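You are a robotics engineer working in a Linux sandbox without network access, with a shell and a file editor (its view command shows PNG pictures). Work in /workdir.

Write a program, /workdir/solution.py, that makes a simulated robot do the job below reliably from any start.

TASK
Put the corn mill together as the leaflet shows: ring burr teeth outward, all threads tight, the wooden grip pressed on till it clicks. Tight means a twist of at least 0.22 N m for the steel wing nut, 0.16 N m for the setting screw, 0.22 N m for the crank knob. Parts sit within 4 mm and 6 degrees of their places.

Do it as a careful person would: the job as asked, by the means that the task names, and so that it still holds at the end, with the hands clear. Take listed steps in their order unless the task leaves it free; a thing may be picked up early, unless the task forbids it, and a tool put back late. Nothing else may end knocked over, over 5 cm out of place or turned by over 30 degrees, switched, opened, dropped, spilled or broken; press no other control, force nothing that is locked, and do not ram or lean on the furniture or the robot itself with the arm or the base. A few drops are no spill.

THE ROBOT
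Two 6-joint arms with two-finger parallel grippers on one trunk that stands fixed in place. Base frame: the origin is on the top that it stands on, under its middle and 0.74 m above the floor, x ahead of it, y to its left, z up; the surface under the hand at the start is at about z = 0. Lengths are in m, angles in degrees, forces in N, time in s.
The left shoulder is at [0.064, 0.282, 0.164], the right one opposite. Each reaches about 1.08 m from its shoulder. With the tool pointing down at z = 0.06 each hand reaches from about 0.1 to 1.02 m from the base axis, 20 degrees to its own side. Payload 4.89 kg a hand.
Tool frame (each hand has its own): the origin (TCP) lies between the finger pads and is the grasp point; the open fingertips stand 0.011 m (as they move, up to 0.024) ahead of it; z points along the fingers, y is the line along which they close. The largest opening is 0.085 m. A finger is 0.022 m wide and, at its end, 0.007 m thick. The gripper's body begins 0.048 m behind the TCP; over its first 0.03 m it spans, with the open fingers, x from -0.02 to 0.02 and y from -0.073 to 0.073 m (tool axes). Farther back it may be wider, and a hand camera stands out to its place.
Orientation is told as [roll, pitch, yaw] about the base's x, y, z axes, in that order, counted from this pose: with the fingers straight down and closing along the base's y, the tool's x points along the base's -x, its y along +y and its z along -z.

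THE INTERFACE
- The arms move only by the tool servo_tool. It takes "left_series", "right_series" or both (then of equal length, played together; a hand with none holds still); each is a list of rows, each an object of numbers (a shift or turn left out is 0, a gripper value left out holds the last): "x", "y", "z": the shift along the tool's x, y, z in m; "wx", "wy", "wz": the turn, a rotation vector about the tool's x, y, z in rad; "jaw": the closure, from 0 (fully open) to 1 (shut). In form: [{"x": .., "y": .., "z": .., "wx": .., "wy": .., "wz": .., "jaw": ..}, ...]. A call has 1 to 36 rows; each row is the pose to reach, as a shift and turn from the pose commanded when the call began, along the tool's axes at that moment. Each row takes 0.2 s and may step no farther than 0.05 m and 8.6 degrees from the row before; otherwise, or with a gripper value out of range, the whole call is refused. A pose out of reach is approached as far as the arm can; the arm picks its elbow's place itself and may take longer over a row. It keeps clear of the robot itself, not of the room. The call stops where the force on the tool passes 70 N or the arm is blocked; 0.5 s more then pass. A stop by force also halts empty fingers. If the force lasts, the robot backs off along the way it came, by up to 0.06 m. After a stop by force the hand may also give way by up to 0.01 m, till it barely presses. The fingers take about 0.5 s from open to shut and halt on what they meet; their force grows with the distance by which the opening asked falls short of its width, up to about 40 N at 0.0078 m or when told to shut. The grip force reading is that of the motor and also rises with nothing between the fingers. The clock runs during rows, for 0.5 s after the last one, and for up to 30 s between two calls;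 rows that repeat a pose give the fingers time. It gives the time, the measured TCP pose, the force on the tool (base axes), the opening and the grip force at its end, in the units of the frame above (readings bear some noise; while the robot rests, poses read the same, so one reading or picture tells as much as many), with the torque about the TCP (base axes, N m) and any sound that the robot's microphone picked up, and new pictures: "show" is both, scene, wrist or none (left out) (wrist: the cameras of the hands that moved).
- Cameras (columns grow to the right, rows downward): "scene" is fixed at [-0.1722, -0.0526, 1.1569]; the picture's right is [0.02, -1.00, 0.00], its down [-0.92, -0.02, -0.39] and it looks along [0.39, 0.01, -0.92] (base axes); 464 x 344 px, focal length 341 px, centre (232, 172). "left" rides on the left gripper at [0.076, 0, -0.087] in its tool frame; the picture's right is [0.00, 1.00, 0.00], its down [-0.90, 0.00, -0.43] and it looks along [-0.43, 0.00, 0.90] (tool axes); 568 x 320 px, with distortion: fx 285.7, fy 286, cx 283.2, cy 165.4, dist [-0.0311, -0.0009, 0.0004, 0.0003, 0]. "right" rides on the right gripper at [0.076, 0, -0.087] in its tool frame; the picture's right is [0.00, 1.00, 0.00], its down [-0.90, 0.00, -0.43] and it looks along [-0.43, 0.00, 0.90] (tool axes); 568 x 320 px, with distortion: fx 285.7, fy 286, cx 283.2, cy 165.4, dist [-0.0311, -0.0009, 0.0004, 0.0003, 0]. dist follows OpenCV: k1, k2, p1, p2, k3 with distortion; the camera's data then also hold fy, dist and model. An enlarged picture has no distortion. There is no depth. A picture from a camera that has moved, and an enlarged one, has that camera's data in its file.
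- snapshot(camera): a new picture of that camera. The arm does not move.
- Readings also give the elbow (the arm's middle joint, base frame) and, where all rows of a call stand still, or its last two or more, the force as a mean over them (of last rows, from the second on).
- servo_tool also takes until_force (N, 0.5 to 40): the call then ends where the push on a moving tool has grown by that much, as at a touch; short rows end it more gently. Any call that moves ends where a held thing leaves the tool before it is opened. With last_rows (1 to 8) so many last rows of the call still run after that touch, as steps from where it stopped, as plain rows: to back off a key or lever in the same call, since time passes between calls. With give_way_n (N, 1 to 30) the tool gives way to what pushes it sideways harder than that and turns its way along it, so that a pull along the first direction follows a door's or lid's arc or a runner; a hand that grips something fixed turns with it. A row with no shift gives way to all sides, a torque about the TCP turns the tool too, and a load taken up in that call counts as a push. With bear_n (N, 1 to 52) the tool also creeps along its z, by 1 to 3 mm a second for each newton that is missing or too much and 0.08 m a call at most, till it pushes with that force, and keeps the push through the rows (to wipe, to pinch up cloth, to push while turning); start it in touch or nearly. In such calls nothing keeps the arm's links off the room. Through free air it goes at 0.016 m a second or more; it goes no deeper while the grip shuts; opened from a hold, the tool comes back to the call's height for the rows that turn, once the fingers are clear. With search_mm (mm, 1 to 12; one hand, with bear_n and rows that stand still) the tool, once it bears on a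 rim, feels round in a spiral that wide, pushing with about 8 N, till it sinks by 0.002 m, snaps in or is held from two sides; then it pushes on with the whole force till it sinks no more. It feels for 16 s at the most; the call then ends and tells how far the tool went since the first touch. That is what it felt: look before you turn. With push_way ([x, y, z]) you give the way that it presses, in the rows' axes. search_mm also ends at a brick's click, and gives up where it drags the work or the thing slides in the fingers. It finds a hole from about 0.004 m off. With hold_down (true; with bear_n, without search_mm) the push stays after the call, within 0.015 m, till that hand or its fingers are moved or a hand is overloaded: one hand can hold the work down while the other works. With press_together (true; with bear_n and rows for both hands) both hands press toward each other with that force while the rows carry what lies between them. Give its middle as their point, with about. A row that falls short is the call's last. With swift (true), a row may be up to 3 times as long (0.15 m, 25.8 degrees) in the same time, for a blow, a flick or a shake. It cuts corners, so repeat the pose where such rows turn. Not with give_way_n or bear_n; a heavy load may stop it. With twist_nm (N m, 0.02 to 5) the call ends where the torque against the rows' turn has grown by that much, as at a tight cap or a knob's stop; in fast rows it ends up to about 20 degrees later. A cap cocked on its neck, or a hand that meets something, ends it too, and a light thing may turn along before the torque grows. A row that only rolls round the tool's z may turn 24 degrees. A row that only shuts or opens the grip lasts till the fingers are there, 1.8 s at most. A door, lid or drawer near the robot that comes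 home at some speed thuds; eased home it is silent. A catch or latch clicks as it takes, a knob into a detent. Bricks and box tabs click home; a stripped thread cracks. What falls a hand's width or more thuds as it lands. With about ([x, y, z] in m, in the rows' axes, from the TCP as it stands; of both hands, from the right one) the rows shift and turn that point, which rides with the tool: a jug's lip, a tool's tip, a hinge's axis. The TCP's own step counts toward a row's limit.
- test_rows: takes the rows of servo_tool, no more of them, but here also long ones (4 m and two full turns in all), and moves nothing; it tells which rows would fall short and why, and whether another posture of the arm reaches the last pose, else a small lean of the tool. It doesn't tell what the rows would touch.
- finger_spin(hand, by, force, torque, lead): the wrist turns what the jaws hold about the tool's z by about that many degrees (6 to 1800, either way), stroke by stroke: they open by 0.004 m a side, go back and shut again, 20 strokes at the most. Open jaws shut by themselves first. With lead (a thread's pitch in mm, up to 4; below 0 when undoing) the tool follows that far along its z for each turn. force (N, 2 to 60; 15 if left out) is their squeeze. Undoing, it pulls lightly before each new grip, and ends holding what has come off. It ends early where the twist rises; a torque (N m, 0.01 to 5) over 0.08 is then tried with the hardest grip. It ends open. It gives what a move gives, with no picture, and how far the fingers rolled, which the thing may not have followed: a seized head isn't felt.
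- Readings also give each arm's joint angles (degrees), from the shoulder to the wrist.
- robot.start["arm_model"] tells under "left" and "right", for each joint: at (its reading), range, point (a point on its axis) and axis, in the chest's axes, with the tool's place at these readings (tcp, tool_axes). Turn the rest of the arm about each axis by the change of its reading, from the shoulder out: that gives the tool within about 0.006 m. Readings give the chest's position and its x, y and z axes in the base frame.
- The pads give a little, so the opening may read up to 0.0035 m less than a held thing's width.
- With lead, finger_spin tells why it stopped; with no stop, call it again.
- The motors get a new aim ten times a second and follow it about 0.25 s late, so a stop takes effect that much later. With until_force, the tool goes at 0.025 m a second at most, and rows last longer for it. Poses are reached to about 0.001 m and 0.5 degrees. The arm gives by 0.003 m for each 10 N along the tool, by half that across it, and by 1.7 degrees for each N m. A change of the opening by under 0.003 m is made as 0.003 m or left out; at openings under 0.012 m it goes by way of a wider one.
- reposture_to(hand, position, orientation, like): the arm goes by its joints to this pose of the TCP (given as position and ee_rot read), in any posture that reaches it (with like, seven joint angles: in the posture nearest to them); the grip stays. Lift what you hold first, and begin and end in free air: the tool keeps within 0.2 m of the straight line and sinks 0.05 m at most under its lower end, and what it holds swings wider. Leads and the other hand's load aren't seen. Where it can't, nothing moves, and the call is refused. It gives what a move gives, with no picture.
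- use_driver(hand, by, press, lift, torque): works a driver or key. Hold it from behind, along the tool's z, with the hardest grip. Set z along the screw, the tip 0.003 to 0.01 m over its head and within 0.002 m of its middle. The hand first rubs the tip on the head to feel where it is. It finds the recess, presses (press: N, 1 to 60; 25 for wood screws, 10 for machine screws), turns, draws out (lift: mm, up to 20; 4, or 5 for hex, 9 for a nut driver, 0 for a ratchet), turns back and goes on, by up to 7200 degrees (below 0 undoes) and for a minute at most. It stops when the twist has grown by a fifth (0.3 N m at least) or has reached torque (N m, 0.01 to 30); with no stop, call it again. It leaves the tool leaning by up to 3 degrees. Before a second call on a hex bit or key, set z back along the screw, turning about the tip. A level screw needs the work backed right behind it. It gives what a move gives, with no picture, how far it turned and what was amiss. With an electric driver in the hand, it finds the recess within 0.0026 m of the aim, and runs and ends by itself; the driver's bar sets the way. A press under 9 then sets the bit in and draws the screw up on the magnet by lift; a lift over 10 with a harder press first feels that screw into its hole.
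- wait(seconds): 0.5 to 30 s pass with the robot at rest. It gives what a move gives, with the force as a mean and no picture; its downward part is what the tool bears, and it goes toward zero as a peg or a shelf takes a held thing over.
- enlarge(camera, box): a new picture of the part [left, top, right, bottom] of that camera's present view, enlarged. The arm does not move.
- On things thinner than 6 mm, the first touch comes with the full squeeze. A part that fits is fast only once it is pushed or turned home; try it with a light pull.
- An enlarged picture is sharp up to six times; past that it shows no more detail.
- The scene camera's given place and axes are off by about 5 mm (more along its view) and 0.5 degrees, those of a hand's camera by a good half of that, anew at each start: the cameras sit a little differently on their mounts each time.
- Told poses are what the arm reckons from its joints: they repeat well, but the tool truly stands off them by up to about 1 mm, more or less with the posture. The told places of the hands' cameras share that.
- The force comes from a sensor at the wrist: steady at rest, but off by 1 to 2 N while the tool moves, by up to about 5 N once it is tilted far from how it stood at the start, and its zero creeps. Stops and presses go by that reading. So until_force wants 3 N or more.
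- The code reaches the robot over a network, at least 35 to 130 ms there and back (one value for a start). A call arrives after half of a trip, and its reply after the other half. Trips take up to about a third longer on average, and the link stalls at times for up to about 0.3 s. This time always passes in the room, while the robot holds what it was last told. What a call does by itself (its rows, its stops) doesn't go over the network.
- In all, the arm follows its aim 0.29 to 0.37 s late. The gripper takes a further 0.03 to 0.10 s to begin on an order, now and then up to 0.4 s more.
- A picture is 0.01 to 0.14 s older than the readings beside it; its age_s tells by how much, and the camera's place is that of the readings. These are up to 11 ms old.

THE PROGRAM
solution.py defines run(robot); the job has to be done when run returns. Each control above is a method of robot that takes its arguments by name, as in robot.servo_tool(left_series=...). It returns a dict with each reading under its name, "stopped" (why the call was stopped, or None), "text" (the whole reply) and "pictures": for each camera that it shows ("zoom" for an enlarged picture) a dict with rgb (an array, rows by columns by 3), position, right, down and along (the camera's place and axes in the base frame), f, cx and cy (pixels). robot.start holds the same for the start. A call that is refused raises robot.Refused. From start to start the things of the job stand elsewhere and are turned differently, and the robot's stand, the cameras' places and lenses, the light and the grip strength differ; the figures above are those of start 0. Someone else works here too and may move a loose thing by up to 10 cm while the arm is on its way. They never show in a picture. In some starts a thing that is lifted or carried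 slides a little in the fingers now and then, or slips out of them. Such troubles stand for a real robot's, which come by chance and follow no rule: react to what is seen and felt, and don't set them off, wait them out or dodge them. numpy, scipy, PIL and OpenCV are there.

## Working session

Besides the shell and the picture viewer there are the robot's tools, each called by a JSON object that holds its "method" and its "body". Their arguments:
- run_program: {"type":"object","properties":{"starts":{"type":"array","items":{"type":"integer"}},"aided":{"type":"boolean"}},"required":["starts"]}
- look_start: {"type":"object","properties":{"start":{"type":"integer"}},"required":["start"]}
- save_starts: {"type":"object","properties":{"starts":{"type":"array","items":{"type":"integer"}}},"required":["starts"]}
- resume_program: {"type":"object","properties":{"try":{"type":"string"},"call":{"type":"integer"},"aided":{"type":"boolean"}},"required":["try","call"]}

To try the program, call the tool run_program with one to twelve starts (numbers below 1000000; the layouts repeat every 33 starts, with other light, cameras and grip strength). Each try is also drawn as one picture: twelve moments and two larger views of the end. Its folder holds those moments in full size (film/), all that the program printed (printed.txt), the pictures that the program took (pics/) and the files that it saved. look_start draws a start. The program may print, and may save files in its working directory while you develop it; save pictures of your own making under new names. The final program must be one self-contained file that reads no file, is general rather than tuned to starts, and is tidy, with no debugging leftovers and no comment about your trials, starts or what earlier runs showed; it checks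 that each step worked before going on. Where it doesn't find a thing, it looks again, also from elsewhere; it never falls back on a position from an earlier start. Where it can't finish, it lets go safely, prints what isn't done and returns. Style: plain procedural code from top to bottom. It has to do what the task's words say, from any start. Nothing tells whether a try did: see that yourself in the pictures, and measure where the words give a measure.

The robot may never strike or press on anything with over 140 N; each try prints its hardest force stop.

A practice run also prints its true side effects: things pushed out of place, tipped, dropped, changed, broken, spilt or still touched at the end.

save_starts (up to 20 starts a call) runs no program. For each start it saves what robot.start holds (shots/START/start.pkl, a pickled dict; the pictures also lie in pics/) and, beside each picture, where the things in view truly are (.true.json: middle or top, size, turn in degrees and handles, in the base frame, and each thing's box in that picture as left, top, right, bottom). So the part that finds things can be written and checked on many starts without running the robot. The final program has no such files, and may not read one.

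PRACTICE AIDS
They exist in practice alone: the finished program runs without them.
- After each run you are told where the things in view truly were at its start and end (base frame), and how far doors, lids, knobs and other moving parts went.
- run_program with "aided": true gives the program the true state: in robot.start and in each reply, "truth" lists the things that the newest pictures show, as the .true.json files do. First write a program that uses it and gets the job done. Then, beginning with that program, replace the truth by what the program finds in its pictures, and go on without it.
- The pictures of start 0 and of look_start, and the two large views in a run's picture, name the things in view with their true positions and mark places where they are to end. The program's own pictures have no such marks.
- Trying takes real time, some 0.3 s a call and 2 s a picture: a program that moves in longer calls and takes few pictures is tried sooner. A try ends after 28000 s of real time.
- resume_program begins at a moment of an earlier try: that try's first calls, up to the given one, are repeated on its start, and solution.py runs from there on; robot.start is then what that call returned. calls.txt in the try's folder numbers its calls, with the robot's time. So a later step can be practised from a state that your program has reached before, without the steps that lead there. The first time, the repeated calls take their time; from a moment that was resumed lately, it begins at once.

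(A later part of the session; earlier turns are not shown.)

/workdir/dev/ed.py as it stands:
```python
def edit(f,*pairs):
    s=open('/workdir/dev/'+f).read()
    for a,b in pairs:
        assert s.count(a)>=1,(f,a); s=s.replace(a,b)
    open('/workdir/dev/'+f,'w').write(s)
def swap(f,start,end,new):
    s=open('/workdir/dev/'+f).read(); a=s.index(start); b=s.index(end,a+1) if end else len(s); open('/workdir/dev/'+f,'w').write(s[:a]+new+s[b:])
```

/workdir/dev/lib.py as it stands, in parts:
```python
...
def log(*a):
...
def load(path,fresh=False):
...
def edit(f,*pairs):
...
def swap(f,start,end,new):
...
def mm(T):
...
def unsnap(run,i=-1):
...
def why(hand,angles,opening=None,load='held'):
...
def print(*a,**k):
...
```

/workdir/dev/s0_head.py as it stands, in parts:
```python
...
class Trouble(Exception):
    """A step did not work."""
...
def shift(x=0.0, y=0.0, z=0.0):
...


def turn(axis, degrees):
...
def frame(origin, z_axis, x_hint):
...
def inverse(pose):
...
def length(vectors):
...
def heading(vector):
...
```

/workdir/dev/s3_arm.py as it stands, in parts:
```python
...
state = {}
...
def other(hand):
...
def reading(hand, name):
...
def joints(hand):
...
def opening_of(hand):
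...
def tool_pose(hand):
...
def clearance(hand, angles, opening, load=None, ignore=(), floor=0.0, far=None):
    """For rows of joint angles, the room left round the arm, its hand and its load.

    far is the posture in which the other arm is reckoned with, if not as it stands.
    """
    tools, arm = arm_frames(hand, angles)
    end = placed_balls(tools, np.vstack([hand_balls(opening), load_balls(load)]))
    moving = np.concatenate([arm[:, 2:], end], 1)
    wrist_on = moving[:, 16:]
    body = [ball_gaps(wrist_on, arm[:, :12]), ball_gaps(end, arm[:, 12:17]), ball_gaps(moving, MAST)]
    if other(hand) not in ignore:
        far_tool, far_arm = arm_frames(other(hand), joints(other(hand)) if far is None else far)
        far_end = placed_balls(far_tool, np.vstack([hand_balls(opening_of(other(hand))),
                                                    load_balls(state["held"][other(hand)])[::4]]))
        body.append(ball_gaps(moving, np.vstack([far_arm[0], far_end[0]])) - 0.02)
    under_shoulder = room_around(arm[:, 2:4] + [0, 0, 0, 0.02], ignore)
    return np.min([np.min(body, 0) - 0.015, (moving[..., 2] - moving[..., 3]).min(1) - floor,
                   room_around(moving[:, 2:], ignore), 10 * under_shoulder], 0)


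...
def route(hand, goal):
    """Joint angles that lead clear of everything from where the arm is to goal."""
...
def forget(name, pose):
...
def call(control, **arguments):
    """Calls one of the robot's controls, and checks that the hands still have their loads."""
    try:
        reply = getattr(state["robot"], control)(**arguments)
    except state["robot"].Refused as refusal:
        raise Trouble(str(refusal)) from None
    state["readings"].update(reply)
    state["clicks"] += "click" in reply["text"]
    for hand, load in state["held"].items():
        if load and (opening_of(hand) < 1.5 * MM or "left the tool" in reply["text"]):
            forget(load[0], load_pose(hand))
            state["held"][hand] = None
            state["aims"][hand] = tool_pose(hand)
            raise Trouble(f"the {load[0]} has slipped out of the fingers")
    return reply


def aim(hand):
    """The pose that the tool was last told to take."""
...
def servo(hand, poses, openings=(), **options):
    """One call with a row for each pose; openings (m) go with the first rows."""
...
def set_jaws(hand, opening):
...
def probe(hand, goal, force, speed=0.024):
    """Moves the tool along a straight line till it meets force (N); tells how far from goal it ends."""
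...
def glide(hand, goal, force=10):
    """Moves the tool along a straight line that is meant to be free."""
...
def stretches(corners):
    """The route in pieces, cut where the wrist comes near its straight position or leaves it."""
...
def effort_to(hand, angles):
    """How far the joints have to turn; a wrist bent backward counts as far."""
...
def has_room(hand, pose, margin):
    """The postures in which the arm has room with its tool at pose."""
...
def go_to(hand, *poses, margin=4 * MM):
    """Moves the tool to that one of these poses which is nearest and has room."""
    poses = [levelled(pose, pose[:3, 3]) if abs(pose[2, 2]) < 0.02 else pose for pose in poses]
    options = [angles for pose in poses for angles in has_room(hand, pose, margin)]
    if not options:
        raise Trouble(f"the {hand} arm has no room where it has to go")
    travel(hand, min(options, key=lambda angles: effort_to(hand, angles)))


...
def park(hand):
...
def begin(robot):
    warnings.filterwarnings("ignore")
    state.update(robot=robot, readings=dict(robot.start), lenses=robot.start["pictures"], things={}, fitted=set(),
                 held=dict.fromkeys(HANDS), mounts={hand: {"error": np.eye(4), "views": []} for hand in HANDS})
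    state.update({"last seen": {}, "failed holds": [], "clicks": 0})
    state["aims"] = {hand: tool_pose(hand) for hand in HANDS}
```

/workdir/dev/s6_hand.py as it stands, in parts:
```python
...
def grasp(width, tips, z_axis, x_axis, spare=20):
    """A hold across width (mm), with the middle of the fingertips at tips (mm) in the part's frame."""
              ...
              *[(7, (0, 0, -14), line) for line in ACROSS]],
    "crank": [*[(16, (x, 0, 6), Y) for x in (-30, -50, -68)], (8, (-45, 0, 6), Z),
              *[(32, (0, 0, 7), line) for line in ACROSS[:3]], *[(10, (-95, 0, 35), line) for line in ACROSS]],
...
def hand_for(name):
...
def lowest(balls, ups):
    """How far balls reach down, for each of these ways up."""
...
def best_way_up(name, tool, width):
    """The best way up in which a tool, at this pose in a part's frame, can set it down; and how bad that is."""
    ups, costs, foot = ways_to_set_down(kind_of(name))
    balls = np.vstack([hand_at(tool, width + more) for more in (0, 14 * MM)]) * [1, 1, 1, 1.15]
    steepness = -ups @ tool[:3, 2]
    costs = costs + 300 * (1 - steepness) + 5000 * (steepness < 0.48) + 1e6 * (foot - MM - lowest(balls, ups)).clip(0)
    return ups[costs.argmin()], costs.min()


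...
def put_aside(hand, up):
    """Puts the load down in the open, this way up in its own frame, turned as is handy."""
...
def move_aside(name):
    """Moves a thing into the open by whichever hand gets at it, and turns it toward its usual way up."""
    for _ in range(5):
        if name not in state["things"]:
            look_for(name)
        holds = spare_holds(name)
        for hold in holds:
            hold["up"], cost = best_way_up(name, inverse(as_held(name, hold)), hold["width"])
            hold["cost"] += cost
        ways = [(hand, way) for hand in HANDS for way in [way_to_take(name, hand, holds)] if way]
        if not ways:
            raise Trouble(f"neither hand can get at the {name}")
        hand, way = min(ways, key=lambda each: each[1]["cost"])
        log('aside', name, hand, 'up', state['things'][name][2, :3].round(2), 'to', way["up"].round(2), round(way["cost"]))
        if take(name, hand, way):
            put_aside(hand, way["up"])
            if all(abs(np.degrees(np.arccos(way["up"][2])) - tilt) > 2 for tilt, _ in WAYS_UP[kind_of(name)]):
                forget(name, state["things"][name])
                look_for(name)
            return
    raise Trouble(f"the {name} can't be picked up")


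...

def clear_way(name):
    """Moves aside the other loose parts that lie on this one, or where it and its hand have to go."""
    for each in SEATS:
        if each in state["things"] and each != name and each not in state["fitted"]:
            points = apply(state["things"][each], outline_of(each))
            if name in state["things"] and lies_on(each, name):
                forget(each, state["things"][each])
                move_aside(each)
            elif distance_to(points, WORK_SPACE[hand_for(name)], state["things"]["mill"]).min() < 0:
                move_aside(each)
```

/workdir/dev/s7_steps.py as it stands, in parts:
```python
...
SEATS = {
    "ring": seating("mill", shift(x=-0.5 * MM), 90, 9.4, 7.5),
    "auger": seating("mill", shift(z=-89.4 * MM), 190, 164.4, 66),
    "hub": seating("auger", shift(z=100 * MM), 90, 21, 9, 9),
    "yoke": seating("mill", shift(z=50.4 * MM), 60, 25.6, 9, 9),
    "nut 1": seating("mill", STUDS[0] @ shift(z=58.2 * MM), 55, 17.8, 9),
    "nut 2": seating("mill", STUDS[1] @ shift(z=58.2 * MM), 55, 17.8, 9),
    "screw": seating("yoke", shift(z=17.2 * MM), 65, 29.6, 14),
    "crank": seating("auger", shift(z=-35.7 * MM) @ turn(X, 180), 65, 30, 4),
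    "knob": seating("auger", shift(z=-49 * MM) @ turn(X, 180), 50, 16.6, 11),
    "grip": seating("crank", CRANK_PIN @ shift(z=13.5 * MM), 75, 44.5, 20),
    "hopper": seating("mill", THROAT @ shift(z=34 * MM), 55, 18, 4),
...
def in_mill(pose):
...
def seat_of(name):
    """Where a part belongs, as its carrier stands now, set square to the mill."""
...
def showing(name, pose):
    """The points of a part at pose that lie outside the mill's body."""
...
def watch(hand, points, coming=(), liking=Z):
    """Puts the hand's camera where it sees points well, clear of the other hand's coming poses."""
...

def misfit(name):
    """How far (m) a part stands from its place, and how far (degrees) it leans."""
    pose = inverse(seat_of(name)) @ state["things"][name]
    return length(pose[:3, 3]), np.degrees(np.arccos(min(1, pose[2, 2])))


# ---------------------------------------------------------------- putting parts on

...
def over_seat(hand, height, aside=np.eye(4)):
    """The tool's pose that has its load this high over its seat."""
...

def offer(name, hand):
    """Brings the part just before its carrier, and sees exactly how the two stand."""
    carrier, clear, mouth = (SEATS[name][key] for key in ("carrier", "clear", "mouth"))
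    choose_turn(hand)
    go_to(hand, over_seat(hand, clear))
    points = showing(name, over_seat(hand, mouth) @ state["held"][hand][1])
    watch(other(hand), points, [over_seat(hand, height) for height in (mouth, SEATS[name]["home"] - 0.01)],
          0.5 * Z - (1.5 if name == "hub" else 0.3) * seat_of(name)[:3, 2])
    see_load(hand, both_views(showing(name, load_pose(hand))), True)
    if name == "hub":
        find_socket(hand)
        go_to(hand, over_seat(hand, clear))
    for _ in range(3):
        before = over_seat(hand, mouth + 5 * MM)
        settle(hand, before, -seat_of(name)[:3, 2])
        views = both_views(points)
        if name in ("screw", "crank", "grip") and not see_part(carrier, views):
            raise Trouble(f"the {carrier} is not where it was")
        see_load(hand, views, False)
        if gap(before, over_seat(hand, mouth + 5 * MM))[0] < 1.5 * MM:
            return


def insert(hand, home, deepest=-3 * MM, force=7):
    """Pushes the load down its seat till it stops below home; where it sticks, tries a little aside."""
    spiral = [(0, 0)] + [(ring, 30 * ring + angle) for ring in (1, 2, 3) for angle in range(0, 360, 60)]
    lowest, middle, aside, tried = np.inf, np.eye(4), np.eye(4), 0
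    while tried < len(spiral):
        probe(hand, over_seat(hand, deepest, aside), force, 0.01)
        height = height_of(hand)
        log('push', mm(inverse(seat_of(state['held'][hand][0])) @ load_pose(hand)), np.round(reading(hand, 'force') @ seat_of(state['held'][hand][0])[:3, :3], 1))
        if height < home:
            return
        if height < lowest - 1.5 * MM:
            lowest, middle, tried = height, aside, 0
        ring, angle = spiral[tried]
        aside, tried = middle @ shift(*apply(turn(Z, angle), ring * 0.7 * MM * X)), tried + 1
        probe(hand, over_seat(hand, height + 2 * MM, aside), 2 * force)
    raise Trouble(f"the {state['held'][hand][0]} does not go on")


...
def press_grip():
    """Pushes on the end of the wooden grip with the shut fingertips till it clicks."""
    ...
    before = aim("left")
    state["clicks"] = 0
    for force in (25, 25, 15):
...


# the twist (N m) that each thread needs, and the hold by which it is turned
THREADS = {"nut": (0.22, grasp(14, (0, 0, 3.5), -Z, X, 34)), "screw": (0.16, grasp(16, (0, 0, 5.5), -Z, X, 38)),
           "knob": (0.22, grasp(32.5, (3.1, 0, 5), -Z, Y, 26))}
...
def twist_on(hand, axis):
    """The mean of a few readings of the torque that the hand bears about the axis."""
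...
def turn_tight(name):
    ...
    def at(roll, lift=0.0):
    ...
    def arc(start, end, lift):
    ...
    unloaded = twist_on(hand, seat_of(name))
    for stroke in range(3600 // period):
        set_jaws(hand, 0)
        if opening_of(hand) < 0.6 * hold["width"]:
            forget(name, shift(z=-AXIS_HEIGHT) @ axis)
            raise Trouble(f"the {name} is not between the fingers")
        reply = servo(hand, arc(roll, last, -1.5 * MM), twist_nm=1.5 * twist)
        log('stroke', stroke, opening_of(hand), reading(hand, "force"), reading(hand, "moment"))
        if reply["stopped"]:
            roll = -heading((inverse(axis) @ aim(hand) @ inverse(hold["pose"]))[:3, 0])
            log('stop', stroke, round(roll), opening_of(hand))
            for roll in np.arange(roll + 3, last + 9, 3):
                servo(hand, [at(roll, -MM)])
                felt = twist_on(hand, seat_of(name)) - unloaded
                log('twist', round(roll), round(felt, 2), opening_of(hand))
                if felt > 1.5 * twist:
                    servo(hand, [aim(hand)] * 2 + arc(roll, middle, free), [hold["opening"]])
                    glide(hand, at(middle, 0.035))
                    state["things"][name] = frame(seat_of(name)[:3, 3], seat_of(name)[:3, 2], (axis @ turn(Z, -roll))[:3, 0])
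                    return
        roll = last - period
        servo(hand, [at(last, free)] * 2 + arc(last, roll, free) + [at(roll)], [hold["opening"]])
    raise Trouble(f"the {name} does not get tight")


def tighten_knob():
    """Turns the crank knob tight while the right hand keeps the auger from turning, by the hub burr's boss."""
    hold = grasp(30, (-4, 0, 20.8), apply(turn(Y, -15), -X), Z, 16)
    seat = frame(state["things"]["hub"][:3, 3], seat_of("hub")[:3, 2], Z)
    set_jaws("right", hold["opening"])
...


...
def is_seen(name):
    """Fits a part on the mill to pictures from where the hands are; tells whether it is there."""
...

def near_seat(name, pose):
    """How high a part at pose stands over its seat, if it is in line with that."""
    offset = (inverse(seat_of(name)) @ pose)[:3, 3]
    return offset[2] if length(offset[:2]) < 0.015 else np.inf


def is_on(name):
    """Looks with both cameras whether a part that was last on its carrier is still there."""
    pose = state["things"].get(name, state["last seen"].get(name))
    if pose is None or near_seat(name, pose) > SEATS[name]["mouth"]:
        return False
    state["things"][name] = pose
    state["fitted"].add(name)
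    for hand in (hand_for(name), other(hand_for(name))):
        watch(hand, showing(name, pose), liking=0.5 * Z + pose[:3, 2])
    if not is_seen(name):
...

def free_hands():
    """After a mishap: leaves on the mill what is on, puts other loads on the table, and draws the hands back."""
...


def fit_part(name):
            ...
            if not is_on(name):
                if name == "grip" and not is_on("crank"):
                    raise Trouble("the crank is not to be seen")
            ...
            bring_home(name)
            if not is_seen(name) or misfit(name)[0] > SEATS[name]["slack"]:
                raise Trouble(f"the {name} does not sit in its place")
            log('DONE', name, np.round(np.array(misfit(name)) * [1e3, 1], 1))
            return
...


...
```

View /workdir/runs/036_start13/film.png

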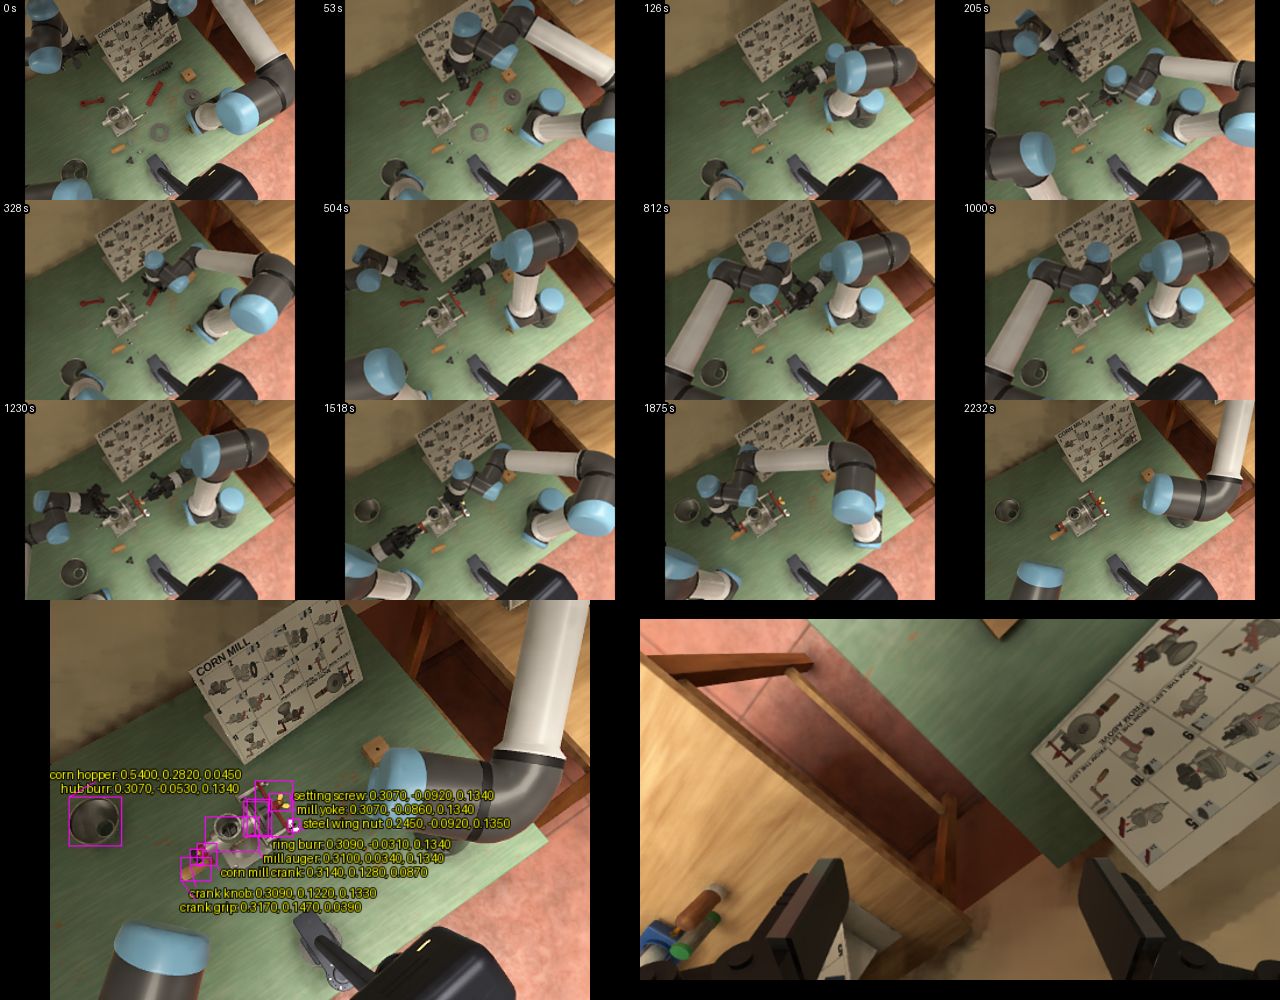

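```bash
cd /workdir/dev; cat > t1.py <<'E'
from lib import *
L,_,_=load('036_start13')
for v in L:
    if v['id']<45 or 570<v['id']<620:
        tr=[t['centre'] for t in v['truth'] or [] if 'hopper' in t['name']]; ts=[t['centre'] for t in v['truth'] or [] if 'setting' in t['name']]
        print(v['id'],v['hand'],v['joints']['left'].round(0),v['joints']['right'].round(0),v['things'].get('hopper',np.eye(4))[:3,3].round(3),tr,ts)
E
python t1.py; sed -n '585,602p' ../runs/036_start13/calls.txt | tr '\n' ';'; grep -c gone ../runs/036_start*/log.txt
```

```text
2 left [ 25. -14.   0.  85.  46.  90.  27.] [ -5. -14.   0.  97.  83.  90.  -5.] [0. 0. 0.] [[0.21, 0.311, 0.045]] [[0.081, -0.237, 0.009]]
4 right [ 25. -14.   0.  85.  46.  90.  27.] [ 24. -14.   0.  85.  47.  90.  26.] [0. 0. 0.] [[0.21, 0.311, 0.045]] [[0.081, -0.237, 0.009]]
7 left [-7. -5.  0. 77. 60. 92. -6.] [-45. -20.   0.  85.  65.  90.   0.] [ 0.209  0.307 -0.   ] [[0.21, 0.311, 0.045]] [[0.081, -0.237, 0.009]]
9 left [25. 14.  0. 58. 66. 80. 24.] [-45. -20.   0.  85.  65.  90.   0.] [ 0.209  0.307 -0.   ] [[0.21, 0.311, 0.045]] [[0.081, -0.237, 0.009]]
11 left [33. 12.  0. 69. 63. 79. 31.] [-45. -20.   0.  85.  65.  90.   0.] [ 0.209  0.307 -0.   ] [[0.21, 0.311, 0.045]] [[0.081, -0.237, 0.009]]
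13 left [ 28. -32.   0. 117. 105.  73. 102.] [-45. -20.   0.  85.  65.  90.   0.] [ 0.209  0.307 -0.   ] [[0.21, 0.311, 0.045]] [[0.081, -0.237, 0.009]]
16 left [ 24. -22.   0. 104.  88.  78. -65.] [-45. -20.   0.  85.  65.  90.   0.] [ 0.209  0.307 -0.   ] [[0.21, 0.311, 0.045]] [[0.081, -0.237, 0.009]]
19 right [-20. -20.   0.  85.  65.  90.  -0.] [-1.  0.  0. 72. 61. 93. -0.] [ 0.209  0.307 -0.   ] [[0.21, 0.311, 0.045]] [[0.081, -0.237, 0.009]]
21 right [-20. -20.   0.  85.  65.  90.  -0.] [28.  2.  0. 72. 58. 77. 26.] [ 0.209  0.307 -0.   ] [[0.21, 0.311, 0.045]] [[0.081, -0.237, 0.009]]
23 right [-20. -20.   0.  85.  65.  90.  -0.] [33. 12.  0. 69. 63. 78. 31.] [ 0.209  0.307 -0.   ] [[0.21, 0.311, 0.045]] [[0.081, -0.237, 0.009]]
25 right [-20. -20.   0.  85.  65.  90.  -0.] [ 29. -32.   0. 117. 105.  74. 102.] [ 0.209  0.307 -0.   ] [[0.21, 0.311, 0.045]] [[0.081, -0.237, 0.009]]
28 right [-20. -20.   0.  85.  65.  90.  -0.] [ 25. -21.   0. 103.  88.  78. -64.] [ 0.209  0.307 -0.   ] [[0.21, 0.311, 0.045]] [[0.081, -0.237, 0.009]]
31 right [-20. -20.   0.  85.  65.  90.  -0.] [-25. -39.   0. 132.  62.  42.  51.] [ 0.209  0.307 -0.   ] [[0.21, 0.311, 0.045]] [[0.081, -0.237, 0.009]]
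33 right [-20. -20.   0.  85.  65.  90.  -0.] [ 30. -13.   0.  95.  64.  79.  29.] [ 0.209  0.312 -0.   ] [[0.21, 0.311, 0.045]] [[0.081, -0.237, 0.009]]
35 right [-20. -20.   0.  85.  65.  90.  -0.] [ 30.   0.   0. 122.  94.  76. -49.] [ 0.209  0.312 -0.   ] [[0.21, 0.311, 0.045]] [[0.081, -0.237, 0.009]]
38 right [-20. -20.   0.  85.  65.  90.  -0.] [ 62.  11.   0. 110.  92. 102.  52.] [ 0.209  0.312 -0.   ] [[0.21, 0.311, 0.045]] [[0.081, -0.237, 0.009]]
40 right [-20. -20.   0.  85.  65.  90.  -0.] [ 65. -30.   0. 150. 137. 103. -38.] [ 0.209  0.312 -0.   ] [[0.21, 0.311, 0.045]] [[0.081, -0.237, 0.009]]
42 right [-20. -20.   0.  85.  65.  90.  -0.] [ 41. -19.   0. 146. 127.  90.  11.] [ 0.209  0.312 -0.   ] [[0.21, 0.311, 0.045]] [[0.081, -0.237, 0.009]]
582 left [ 53.  12.   0.  85.  89.  86. -34.] [-26.   4.   0. 150.  64.  36.  50.] [ 0.209  0.312 -0.   ] [[0.211, 0.312, 0.045]] [[0.081, -0.237, 0.009]]
583 right [ 53.  12.   0.  85.  89.  86. -34.] [-26.   4.   0. 150.  64.  36.  50.] [ 0.209  0.312 -0.   ] [[0.211, 0.312, 0.045]] [[0.081, -0.237, 0.009]]
588 right [-21. -20.   0.  85.  65.  90.  -1.] [ 14.  10.   0. 136.  86.  83.   3.] [ 0.209  0.312 -0.   ] [[0.212, 0.312, 0.045]] [[0.156, -0.202, 0.009]]
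591 right [-21. -20.   0.  85.  65.  90.  -1.] [  9. -23.   0. 103.  50.  85.   8.] [ 0.209  0.312 -0.   ] [[0.212, 0.312, 0.045]] [[0.156, -0.203, 0.008]]
594 right [-21. -20.   0.  86.  65.  90.  -1.] [ 12.   6.   0. 123.  83.  81.   8.] [ 0.209  0.312 -0.   ] [[0.212, 0.312, 0.045]] [[0.156, -0.203, 0.008]]
598 right [-21. -20.   0.  86.  65.  90.  -1.] [ 56.  -2.   0. 123.  95. 105.  46.] [ 0.209  0.312 -0.   ] [[0.212, 0.312, 0.045]] [[0.156, -0.203, 0.008]]
600 right [-21. -20.   0.  86.  65.  90.  -1.] [ 82. -31.   0. 151. 123. 121. -22.] [ 0.209  0.312 -0.   ] [[0.212, 0.312, 0.045]] [[0.156, -0.203, 0.008]]
603 right [-21. -20.   0.  86.  65.  90.  -1.] [ 30. -18.   0. 144. 110.  88.  -1.] [ 0.209  0.312 -0.   ] [[0.212, 0.312, 0.045]] [[0.156, -0.203, 0.008]]
615 left [ -3. -21.   0. 152. 120.  18.  78.] [ 11. -24.   0. 139. 117.  75. 102.] [ 0.209  0.312 -0.   ] [[0.212, 0.312, 0.045]] [[0.306, -0.154, 0.134]]
616 right [ -3. -21.   0. 152. 120.  18.  78.] [ 11. -24.   0. 139. 117.  75. 102.] [ 0.209  0.312 -0.   ] [[0.212, 0.312, 0.045]] [[0.306, -0.154, 0.134]]
585 1015.9 s servo_tool;586 1019.5 s servo_tool;587 1022.3 s servo_tool;588 1022.4 s enlarge;589 1024.1 s servo_tool;590 1027.2 s servo_tool;591 1027.2 s enlarge;592 1030.2 s servo_tool;593 1033.0 s servo_tool;594 1033.0 s enlarge;595 1035.6 s servo_tool;596 1038.1 s servo_tool;597 1040.8 s servo_tool;598 1040.8 s enlarge;599 1044.7 s servo_tool;600 1044.8 s enlarge;601 1047.8 s servo_tool;602 1051.2 s servo_tool;../runs/036_start0/log.txt:0
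../runs/036_start13/log.txt:0
../runs/036_start16/log.txt:0
../runs/036_start17/log.txt:1
../runs/036_start18/log.txt:0
../runs/036_start19/log.txt:0
../runs/036_start3/log.txt:0
../runs/036_start5/log.txt:0
../runs/036_start7/log.txt:0
../runs/036_start8/log.txt:0
```

```bash
cd /workdir/dev; cat > t1.py <<'E'
from lib import *
for run,i in (('036_start5',0),('036_start18',2)):
    print(unsnap(run,i)[i]); h='right'
    print('now',joints(h),mm(in_mill(tool_pose(h))),'left',joints('left'))
    pose=over_seat(h,SEATS['hub']['clear'])
    goal=min(has_room(h,pose,4*MM),key=lambda a:effort_to(h,a)); print('goal',goal.round(1),mm(in_mill(pose)),why(h,goal))
    for a in stretches(route(h,goal)): print('  ',a[0].round(1),a[-1].round(1),why(h,a[-1]))
E
python t1.py; sed -n '156,163p' ../runs/036_start5/calls.txt | tr '\n' ';'; sed -n '288,295p' ../runs/036_start18/calls.txt | tr '\n' ';'; cat ../runs/036_start*/calls.txt | grep -c repost
```

```text
('it found no way there; nothing moved', 160)
now [-12.7 -29.3   0.  149.9  40.1   5.9  95. ] (97.84 71.18 113.82 | 128.66 -119.11 4.36) left [-45.  -19.8   0.   85.2  65.1  90.1  -0.3]
goal [ -11.5   16.6    0.   136.8  -24.7  -19.3 -117.5] (3.06 2.05 135.96 | 166.66 41.33 -32.39) mill 28 leaflet 60 hopper 60
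   [-12.7 -29.3   0.  149.9  40.1   5.9  95. ] [-12.2  -7.6   0.  143.7   9.5  -6.   -5.3] self1 48 mill 51 auger 51
   [-12.2  -7.6   0.  143.7   9.5  -6.   -5.3] [ -11.5   16.6    0.   136.8  -24.7  -19.3 -117.5] mill 28 leaflet 60 hopper 60
('it found no way there; nothing moved', 293)
now [  -1.5   27.5    0.    97.6   28.     6.2 -137.2] (84.63 -201.18 137.08 | -75.25 -162.16 -6.56) left [-44.7 -19.9   0.   84.8  64.8  90.1  -0.1]
goal [ -1.6  31.6   0.  124.1 -34.8 -12.2 -99.4] (1.46 0.10 135.04 | -178.86 2.08 18.80) mill 28 leaflet 60 hopper 60
   [  -1.5   27.5    0.    97.6   28.     6.2 -137.2] [  -1.5   27.5    0.    97.8   27.5    6.1 -136.9] mill 60 leaflet 60 hopper 60
   [  -1.5   27.5    0.    97.8   27.5    6.1 -136.9] [  -1.6   30.2    0.   115.   -13.4   -5.9 -112.3] mill 30 leaflet 60 hopper 60
   [  -1.6   30.2    0.   115.   -13.4   -5.9 -112.3] [ -1.6  31.6   0.  124.1 -34.8 -12.2 -99.4] mill 28 leaflet 60 hopper 60
156 350.1 s servo_tool;157 353.3 s servo_tool;158 356.3 s servo_tool;159 361.6 s servo_tool;160 363.4 s servo_tool;161 368.9 s servo_tool;162 370.9 s servo_tool;163 376.0 s servo_tool;288 616.2 s servo_tool;289 621.5 s servo_tool;290 623.8 s servo_tool;291 625.5 s servo_tool;292 628.9 s servo_tool;293 630.7 s servo_tool;294 634.8 s servo_tool;295 638.5 s servo_tool;119
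```

```bash
cd /workdir/dev; cat > t1.py <<'E'
from lib import *
L,_,_=load('036_start17')
for v in L:
    if 330<v['id']<390:
        print(v['id'],v['hand'],v['things'].get('nut 2',np.eye(4))[:3,3].round(3),[t['centre'] for t in v['truth'] or [] if 'nut' in t['name']])
E
python t1.py; python v.py 036_start17 341 354 356 358 359 361 385 --s0.7 --c3; sed -n 60,240p s4_find.py
```

```text
335 left [ 0.467 -0.062 -0.   ] [[0.467, -0.062, 0.009], [0.379, -0.064, 0.135]]
336 right [ 0.467 -0.062 -0.   ] [[0.467, -0.062, 0.009], [0.379, -0.064, 0.135]]
341 right [ 0.467 -0.062 -0.   ] [[0.467, -0.062, 0.009]]
354 right [0. 0. 0.] [[0.46, 0.027, 0.009], [0.379, -0.064, 0.135]]
357 left [0. 0. 0.] [[0.46, 0.027, 0.009]]
359 left [0. 0. 0.] [[0.46, 0.027, 0.009]]
361 left [0. 0. 0.] [[0.46, 0.027, 0.009]]
364 right [0. 0. 0.] [[0.46, 0.027, 0.009], [0.379, -0.064, 0.135]]
367 right [0. 0. 0.] [[0.46, 0.027, 0.009], [0.379, -0.064, 0.135]]
370 right [0. 0. 0.] [[0.46, 0.027, 0.009]]
373 left [0. 0. 0.] [[0.46, 0.027, 0.009], [0.379, -0.064, 0.135]]
375 left [0. 0. 0.] [[0.46, 0.027, 0.009]]
378 right [0. 0. 0.] [[0.46, 0.027, 0.009]]
380 right [0. 0. 0.] [[0.46, 0.027, 0.009]]
382 right [0. 0. 0.] [[0.46, 0.027, 0.009]]
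385 left [0.46  0.027 0.   ] [[0.46, 0.027, 0.009], [0.379, -0.064, 0.135]]
388 left [0. 0. 0.] [[0.46, 0.027, 0.009], [0.379, -0.064, 0.135]]
def others_than(name, pose=None):
    """The other things, or only those that may hide this one at pose."""
    return placed(each for each, at in state["things"].items() if each != name and (
        pose is None or length(at[:2, 3] - pose[:2, 3]) < SIZES[kind_of(each)] + SIZES[kind_of(name)] + 0.06))


def uncovered(view, things):
    """1 for the pixels that show neither the robot nor one of things."""
    mask = np.ones(view["rgb"].shape[:2], np.uint8)
    for shape, pose in [*view["fingers"], *things]:
        for solid in shape:
            points = apply(pose, edge_points([{**solid, "rims": (1, 1)}], X, 3 * MM)[0])
            pixels = project(view, points).clip(-9000, 9000).astype(np.int32)
            cv2.fillConvexPoly(mask, cv2.convexHull(pixels), 0)
    for ball in view["robot"]:
        if apply(inverse(camera_pose(view)), ball[:3])[2] > 0.1:
            cv2.circle(mask, project(view, ball[:3]).astype(int).tolist(),
                       int(ball[3] / pixel_size(view, ball[:3])), 0, -1)
    return cv2.erode(mask, np.ones((5, 5))).astype(np.float32)


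def spread_out(points, count):
    return points[np.random.default_rng(0).permutation(len(points))[:count]]


@lru_cache(maxsize=None)
def probe_points(kind, way_up):
    """Points in a thing that rests this way up, and points just beside it."""
    pose = resting(kind, *way_up)
    edges = apply(pose, outline_of(kind, 2 * MM))
    low, high = edges.min(0), edges.max(0)
    if kind == "leaflet":
        high[0] = low[0] + 30 * MM
    step, band = np.clip((high - low).max() / 50, MM, 4 * MM), min(11 * MM, SIZES[kind] / 4)
    axes = [np.arange(a - band, b + band, step) for a, b in zip(low, high)]
    grid = np.stack(np.meshgrid(*axes, indexing="ij"), -1)
    away = distance_to(grid, SHAPES[kind], pose)
    top = (grid[..., 2] - 10 * (away >= 0) - 1000 * away.clip(0)).argmax(2)
    points = np.take_along_axis(grid, top[..., None, None], 2)[:, :, 0]
    nearest = away.min(2)
    return (spread_out(points[nearest < 0], 80),
            spread_out(points[(nearest > band / 4) & (nearest < band)], 80))


def guesses(name, views, ways_up, area, cell):
    """The poses within an area (two corners) at which a thing would match the views in colour."""
    kind = kind_of(name)
    low, size, pad = area[0], ((area[1] - area[0]) / cell).astype(int), int(1.3 * SIZES[kind] / cell) + 2
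    colour = set(COLOURS_OF.get(kind, ["steel"]))
    alike = [each for each in state["things"]
             if each != name and (each in THINGS[:3] or colour & set(COLOURS_OF.get(each, ["steel"])))]
    masks = [uncovered(view, placed(alike)) for view in views]
    sources = [np.dstack([mask * evidence(view, kind), mask]) for view, mask in zip(views, masks)]

    @lru_cache(maxsize=None)
    def layer(level):
        total = np.zeros((*(size[::-1] + 2 * pad), 2), np.float32)
        plane = np.array([[cell, 0, low[0] - pad * cell], [0, cell, low[1] - pad * cell],
                          [0, 0, 4 * cell * level], [0, 0, 1]])
        for view, source in zip(views, sources):
            lens = np.vstack([np.column_stack([view["f"] * np.eye(2), view["centre"]]), Z])
            total += cv2.warpPerspective(source, lens @ inverse(camera_pose(view))[:3] @ plane,
                                         total.shape[1::-1], flags=cv2.WARP_INVERSE_MAP | cv2.INTER_LINEAR)
        return total[..., 0] / np.maximum(total[..., 1], 1)

    def mean_at(points):
        cells = np.round(points / cell / (1, 1, 4)).astype(int) + (pad, pad, 0)
        return sum(layer(level)[y:y + size[1], x:x + size[0]] for x, y, level in cells) / len(points)

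    found = []
    for way_up in ways_up:
        inside, beside = probe_points(kind, way_up)
        period = 360 if way_up[0] % 180 else max(PERIOD[kind], 1)
        yaws = np.arange(0, period, np.clip(0.6 / SIZES[kind], 6, 15))
        scores = np.array([mean_at(apply(turn(Z, yaw), inside)) - mean_at(apply(turn(Z, yaw), beside))
                           for yaw in yaws])
        for _ in range(6):
            index, y, x = np.unravel_index(scores.argmax(), scores.shape)
            found.append((scores[index, y, x], shift(low[0] + x * cell, low[1] + y * cell)
                          @ turn(Z, yaws[index]) @ resting(kind, *way_up)))
            near = np.abs(wrap(yaws - yaws[index], period)) < period / 8
            scores[near, max(y - 8, 0):y + 9, max(x - 8, 0):x + 9] = -1
    found.sort(key=lambda guess: -guess[0])
    return [guess for guess in found[:14] if guess[0] > found[0][0] - 0.2]


def play_on_table(pose, slide, yaw, lift=1.0, tilt=1.0):
    upward = pose[2, :3] ** 2
    return np.r_[slide * (1 - upward) + lift * upward, yaw * upward + tilt * (1 - upward)]


def best_view(name, views, pose):
    def worth(view):
        seen = len(visible_edges(view, shape_of(name), pose, others_than(name, pose))[0])
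        return seen * unit(camera_pose(view)[:3, 3] - pose[:3, 3])[2] ** 2
    return max(views, key=worth)


def search(name, views, ways_up):
    """The matches for a thing in views from afar, best first: how sure each is (0 to 1) and its pose."""
    found = []
    for score, pose in guesses(name, views, ways_up, TABLE, 2.5 * MM):
        pose, share = fit([best_view(name, views, pose)], shape_of(name), pose,
                          play_on_table(pose, 6, 12), others_than(name, pose), 5.0)
        found.append((score * share, pose))
    return sorted(found, key=lambda match: -match[0])


def overlap(name, views, pose):
    """How well (0 to 1) a thing at pose covers the patch of its colour in the views."""
    middle, radius = middle_of(name, pose)
    steps = np.linspace(-1.15, 1.15, 44) * radius
    both = either = 0.0
    for view in views:
        eye = camera_pose(view)[:3, 3]
        behind = apply(frame(middle, middle - eye, X + 0.1 * Z), [(x, y, 0) for x in steps for y in steps])
        behind = eye + 1.6 * (behind - eye)
        pixels = project(view, behind)
        free = in_picture(view, pixels) & ~hidden(behind, eye, [*view["fingers"], *others_than(name, pose)])
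        covered = hidden(behind, eye, [(shape_of(name), pose)])[free]
        coloured = (0.5 + 2 * sample(evidence(view, kind_of(name)), pixels[None])[0, free]).clip(0, 1)
        both += np.minimum(covered, coloured).sum()
        either += np.maximum(covered, coloured).sum()
    return both / max(either, 30)


def face_points(view, name, pose, radius, height):
    """Pixels on a circle round a thing's axis, the circle's directions there, and which of them show."""
    points = circle_points(radius, height, 0.5 * MM)
    world = apply(pose, points[:, :3])
    pixels = project(view, world)
    along = unit(project(view, apply(pose, points[:, :3] + 1e-4 * points[:, 3:])) - pixels)
    screens = [(shape_of(name), pose), *view["fingers"], *others_than(name, pose)]
    return pixels, along, in_picture(view, pixels) & ~hidden(world, camera_pose(view)[:3, 3], screens)


def brass_mismatch(view, pose):
    """How far (0 to 1) the brass in the view differs from what the foot of a knob at pose would show."""
    pixels, _, seen = face_points(view, "knob", pose, 6.5 * MM, 0)
    top, _, top_seen = face_points(view, "knob", pose, 6.5 * MM, 20.3 * MM)
    brass = likeness(view, "brass")
    return np.mean(seen * (1 - sample(brass, pixels[None])[0]) / 2 + top_seen * sample(brass, top[None])[0])


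def toothiness(view, pose):
    """How much more of its contrast the ring burr's outer face has round the ring than across it."""
    pixels, along, seen = map(np.concatenate, zip(*[face_points(view, "ring", pose, radius * MM, 9 * MM)
                                                    for radius in (32, 35, 38, 41)]))
    if seen.mean() < 0.2:
        return 0.0
    around, across = [edge_strength(view, pixels[None, seen], normals[None, seen], 0.9).mean()
                      for normals in (along, along[:, ::-1] * [1, -1])]
    return around / (across + 1e-4)


def make_out(name, views, place):
    """How a thing near place lies, whichever way up, from close views: how sure that is and its pose."""
    kind, found = kind_of(name), []
    area = place[:2] + np.array([[-1], [1]]) * (SIZES[kind] + 0.02)
    for _, pose in guesses(name, views, WAYS_UP[kind], area, np.clip(SIZES[kind] / 25, MM, 2.5 * MM)):
        near = others_than(name, pose)
        for reach, tilt in ((4.0, 0.5), (8.0 if SIZES[kind] > 0.04 else 4.0, 15), (3.0, 15)):
            play = play_on_table(pose, 5, 12, 0.4 * tilt, tilt)
            pose, share = fit(views, shape_of(name), pose, play, near, reach)
            sunk = max(0, -apply(pose, outline_of(name))[:, 2].min() - 2 * MM)
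            doubt = 0.002 * tilt + 20 * sunk
            if kind == "knob":
                doubt += 0.2 * np.mean([brass_mismatch(view, pose) for view in views])
            found.append((share * overlap(name, views, pose) - doubt, pose))
    sureness, pose = max(found, key=lambda match: match[0])
    log('made out', name, round(sureness, 2), pose[:3, 3], 'up', round(np.degrees(np.arccos(pose[2, 2]))), round(heading(pose[2, :3])), 'alt', max([(round(float(a), 2), round(np.degrees(np.arccos(q[2, 2])))) for a, q in found if q[:3, 2] @ pose[:3, 2] < 0.9], default=None))
    if kind == "ring":
        sides = [pose, pose @ shift(z=9 * MM) @ turn(X, 180)]
        log('teeth', [[round(float(toothiness(view, side)), 1) for view in views] for side in sides])
        pose = max(sides, key=lambda side: max(toothiness(view, side) for view in views) or 2.0)
    return sureness, pose
```

View /workdir/m0.png

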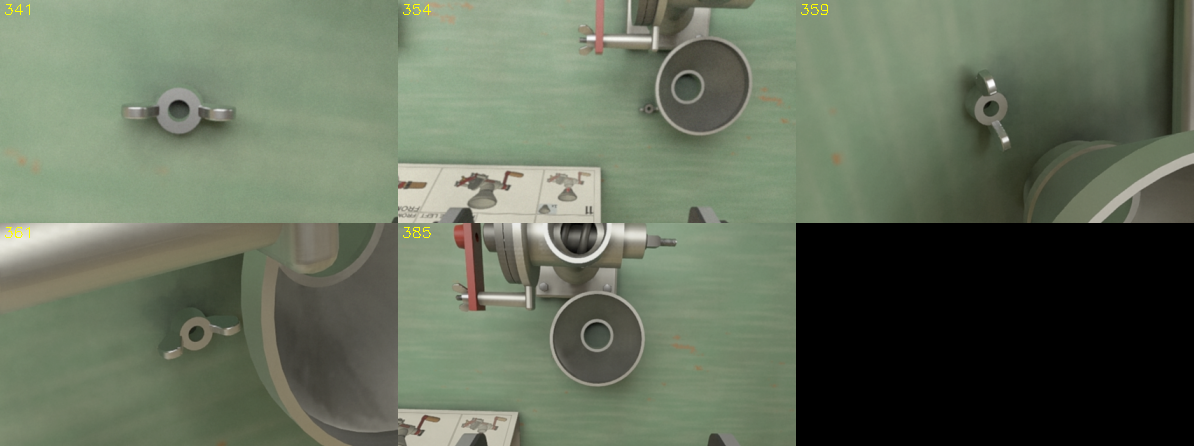

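```bash
cd /workdir/dev; cat ../runs/035_start3/solution.py | head -60; cat > e1.py <<'E'
from ed import edit, swap
edit('s3_arm.py',
('''state["clicks"] += "click" in reply["text"]''','''state["clicked"] |= any(f"heard: {sound}" in reply["text"] for sound in ("click", "snap"))'''),
('''"failed holds": [], "clicks": 0})''','''"failed holds": [], "used pinches": [], "clicked": False})'''),
('''    options = [angles for pose in poses for angles in has_room(hand, pose, margin)]
    if not options:
''','''    if not any(has_room(hand, pose, margin) for pose in poses) and opening_of(other(hand)) > 0.08:
        park(other(hand))
    options = [angles for pose in poses for angles in has_room(hand, pose, margin)]
    if not options:
'''),
('[0, 0, 0, 0.02], ignore)','[0, 0, 0, 0.028], ignore)'))
edit('s6_hand.py',
('(8, (-45, 0, 6), Z)','(10, (-45, 0, 7), Z)'),
('''    costs = costs + 300 * (1 - steepness) + 5000 * (steepness < 0.48) + 1e6 * (foot - MM - lowest(balls, ups)).clip(0)
''','''    finger_under, hand_too_low = np.abs(ups @ tool[:3, 1]), (foot - MM - lowest(balls, ups)).clip(0)
    costs = costs + 300 * (1 - steepness) + 5000 * (steepness < 0.48) + 400 * finger_under + 1e6 * hand_too_low
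'''),
('''            hold["cost"] += cost
''','''            hold["cost"] += cost + 300 * state["used pinches"].count((name, hold["width"]))
'''),
('''            put_aside(hand, way["up"])
''','''            put_aside(hand, way["up"])
            state["used pinches"].append((name, way["width"]))
'''))
edit('s7_steps.py',
('''shift(z=17.2 * MM), 65, 29.6, 14)''','''shift(z=19 * MM), 63, 27.8, 12.2)'''),
('''75, 44.5, 20),''','''75, 44.5, 20, 6),'''),
('''grasp(16, (0, 0, 5.5), -Z, X, 38)''','''grasp(16, (0, 0, 3.7), -Z, X, 38)'''),
('''        probe(hand, over_seat(hand, deepest, aside), force, 0.01)
''','''        entered = lowest < SEATS[state["held"][hand][0]]["mouth"] - 6 * MM
        probe(hand, over_seat(hand, deepest, aside), force + entered * min(tried, 9), 0.01)
'''),
('''        clear_way(name)
        holds''','''        clear_way(name)
        if name not in state["things"]:
            continue
        holds'''),
('''    offer(name, hand)
    if name == "auger":''','''    offer(name, hand)
    state["clicked"] = False
    if name == "auger":'''),
('''seat = frame(state["things"]["hub"][:3, 3], seat_of("hub")[:3, 2], Z)''','''seat = frame(seat_of("hub")[:3, 3], seat_of("hub")[:3, 2], Z)'''),
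)
swap('s7_steps.py','    state["clicks"] = 0','# the twist (N m)','''    for force, speed in ((25, 0.008), (40, 0.008), (40, 0.016)):
        probe("left", shift(*-0.06 * seat[:3, 2]) @ before, force, speed)
        log('press', mm(inverse(before) @ tool_pose('left')), reading('left', 'force'), state["clicked"])
        if state["clicked"]:
            break
    probe("left", before, 40)
    state["things"]["grip"] = seat
    if not state["clicked"]:
        raise Trouble("the grip has not clicked")


''')
swap('s7_steps.py','def misfit(name)','# ---------------------------------------------------------------- putting parts on','''def near_seat(name, pose):
    """How high a part at pose stands over its seat, if it is in line with that."""
    offset = inverse(seat_of(name)) @ pose
    return offset[2, 3] if length(offset[:2, 3]) < 0.015 else np.inf


def sits(name):
    """Whether a part, as it was last seen, is down in its seat and square to it."""
    pose = state["things"][name]
    lean = np.degrees(np.arccos(min(1, pose[:3, 2] @ seat_of(name)[:3, 2])))
    log('sits', name, mm(inverse(seat_of(name)) @ pose), round(lean, 1))
    return near_seat(name, pose) < SEATS[name]["slack"] and lean < 6


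''')
swap('s7_steps.py','def near_seat(name, pose):\n    """How high a part at pose stands over its seat, if it is in line with that."""\n    offset = (','def free_hands','''def look_again(name):
    """Brings both cameras to a part on the mill and fits it anew; tells whether it is there."""
    pose = state["things"][name]
    for hand in (hand_for(name), other(hand_for(name))):
        watch(hand, showing(name, pose), liking=0.5 * Z + pose[:3, 2])
    return is_seen(name)


def is_on(name):
    """Whether a part that was last on its carrier is still there."""
    pose = state["things"].get(name, state["last seen"].get(name))
    if pose is None or near_seat(name, pose) > SEATS[name]["mouth"]:
        return False
    state["things"][name] = pose
    state["fitted"].add(name)
    if not look_again(name):
        forget(name, pose)
    return name in state["fitted"]


''')
edit('s7_steps.py',
('''not is_on("crank")''','''not look_again("crank")'''),
('''if not is_seen(name) or misfit(name)[0] > SEATS[name]["slack"]:''','''if not (is_seen(name) and sits(name) or look_again(name) and sits(name)):'''),
('''log('DONE', name, np.round(np.array(misfit(name)) * [1e3, 1], 1))''','''log('DONE', name)'''))
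swap('s7_steps.py','    for stroke in range(3600 // period):','def tighten_knob','''    for stroke in range(3600 // period):
        set_jaws(hand, 0)
        if opening_of(hand) < 2 * MM:
            raise Trouble(f"the {name} is not between the fingers")
        careful = 0
        while roll < last + 6 * (careful > 0):
            if careful <= 0:
                careful = 3 * servo(hand, arc(roll, last, -1.5 * MM), twist_nm=1.5 * twist)["short"]
                log('stroke', stroke, opening_of(hand), reading(hand, "force"), reading(hand, "moment"))
                roll = -heading((inverse(axis) @ aim(hand) @ inverse(hold["pose"]))[:3, 0]) if careful else last
                continue
            roll += 3
            servo(hand, [at(roll, -MM)])
            felt = twist_on(hand, seat_of(name)) - unloaded
            log('twist', round(roll), round(felt, 2), opening_of(hand))
            if felt > 1.5 * twist:
                servo(hand, [aim(hand)] * 2 + arc(roll, middle, free), [hold["opening"]])
                glide(hand, at(middle, 0.035))
                state["things"][name] = frame(*seat_of(name)[:3, [3, 2]].T, (axis @ turn(Z, -roll))[:3, 0])
                return
            careful -= felt < 0.6 * twist
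        servo(hand, [at(roll, free)] * 2 + arc(roll, last - period, free) + [at(last - period)], [hold["opening"]])
        roll = last - period
    raise Trouble(f"the {name} does not get tight")


''')
E
python e1.py && python -c "
from lib import *" && grep -n "misfit\|clicks" s*.py lib.py
```

```text
import sys; sys.path.insert(0,'/workdir/dev')
from lib import *
import lib
def nominal(n): return state['things']['mill'] if n=='mill' else nominal(SEATS[n]['carrier'])@SEATS[n]['pose']
lib.seat_of=nominal
def run(robot):
    begin(Spy(robot))
    rng=np.random.default_rng(int(abs(robot.start['left_position'][0])*1e4))
    try:
        survey(); check_things()
        for (k,c),t in TRUTH.items():
            if k=='leaflet': state['things']['leaflet']=shift(*c[:2])@turn(Z,t['yaw']+90)
        for n in SEATS:
            h=hand_for(n)
            try:
                holds=all_round(n,usable(n,HOLDS[kind_of(n)]))
                if n not in state['things'] or not ways_to_take(n,h,holds): log('SKIP',n); continue
                take(n,h,holds); choose_turn(h)
                goal=min(has_room(h,over_seat(h,SEATS[n]['clear']),0.004),key=lambda a:effort_to(h,a))
                c=route(h,goal); path=np.vstack([between(a,b,1) for a,b in zip(c,c[1:])]); f=rng.uniform(0.1,1)
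                travel(h,path[int(f*(len(path)-1))]); p=load_pose(h)
                state['held'][h]=None; set_jaws(h,opening_of(h)+0.008); call('wait',seconds=1.0); set_jaws(h,WIDE_OPEN); park(h)
                log('DROP',n,round(f,2),p[:3,3].round(3),round(np.degrees(np.arccos(p[2,2]))))
            except Trouble as e:
                log('TROUBLE',n,e); state['held'][h]=None; set_jaws(h,WIDE_OPEN); park(h)
        TRUTH.clear(); log('LOOKOUTS')
        for h in HANDS:
            park(other(h))
            for i in range(3): look_out(h,i)
        for (k,c),t in list(TRUTH.items()):
            if k in ('leaflet','block'): continue
            h='left' if c[1]>0.05 else 'right'; c=np.array(c); log('REST',k,c,t['yaw'],t['tilt'],t.get('size'))
            try:
                park(other(h)); views_from(h,[(np.clip(c+(-0.04,0,0.3),(0.18,-0.33,0),(0.45,0.33,1)),-X),(np.clip(c+(0.1,0.1*side_of(h),0.3),(0.25,-0.33,0),(0.5,0.33,1)),X)],c,0.09)
            except Trouble as e: log('TROUBLE',e)
    except Trouble as e: log('TROUBLE',e)
    finally: dump()
s7_steps.py:342:    """Pushes on the end of the wooden grip with the shut fingertips till it clicks."""
```

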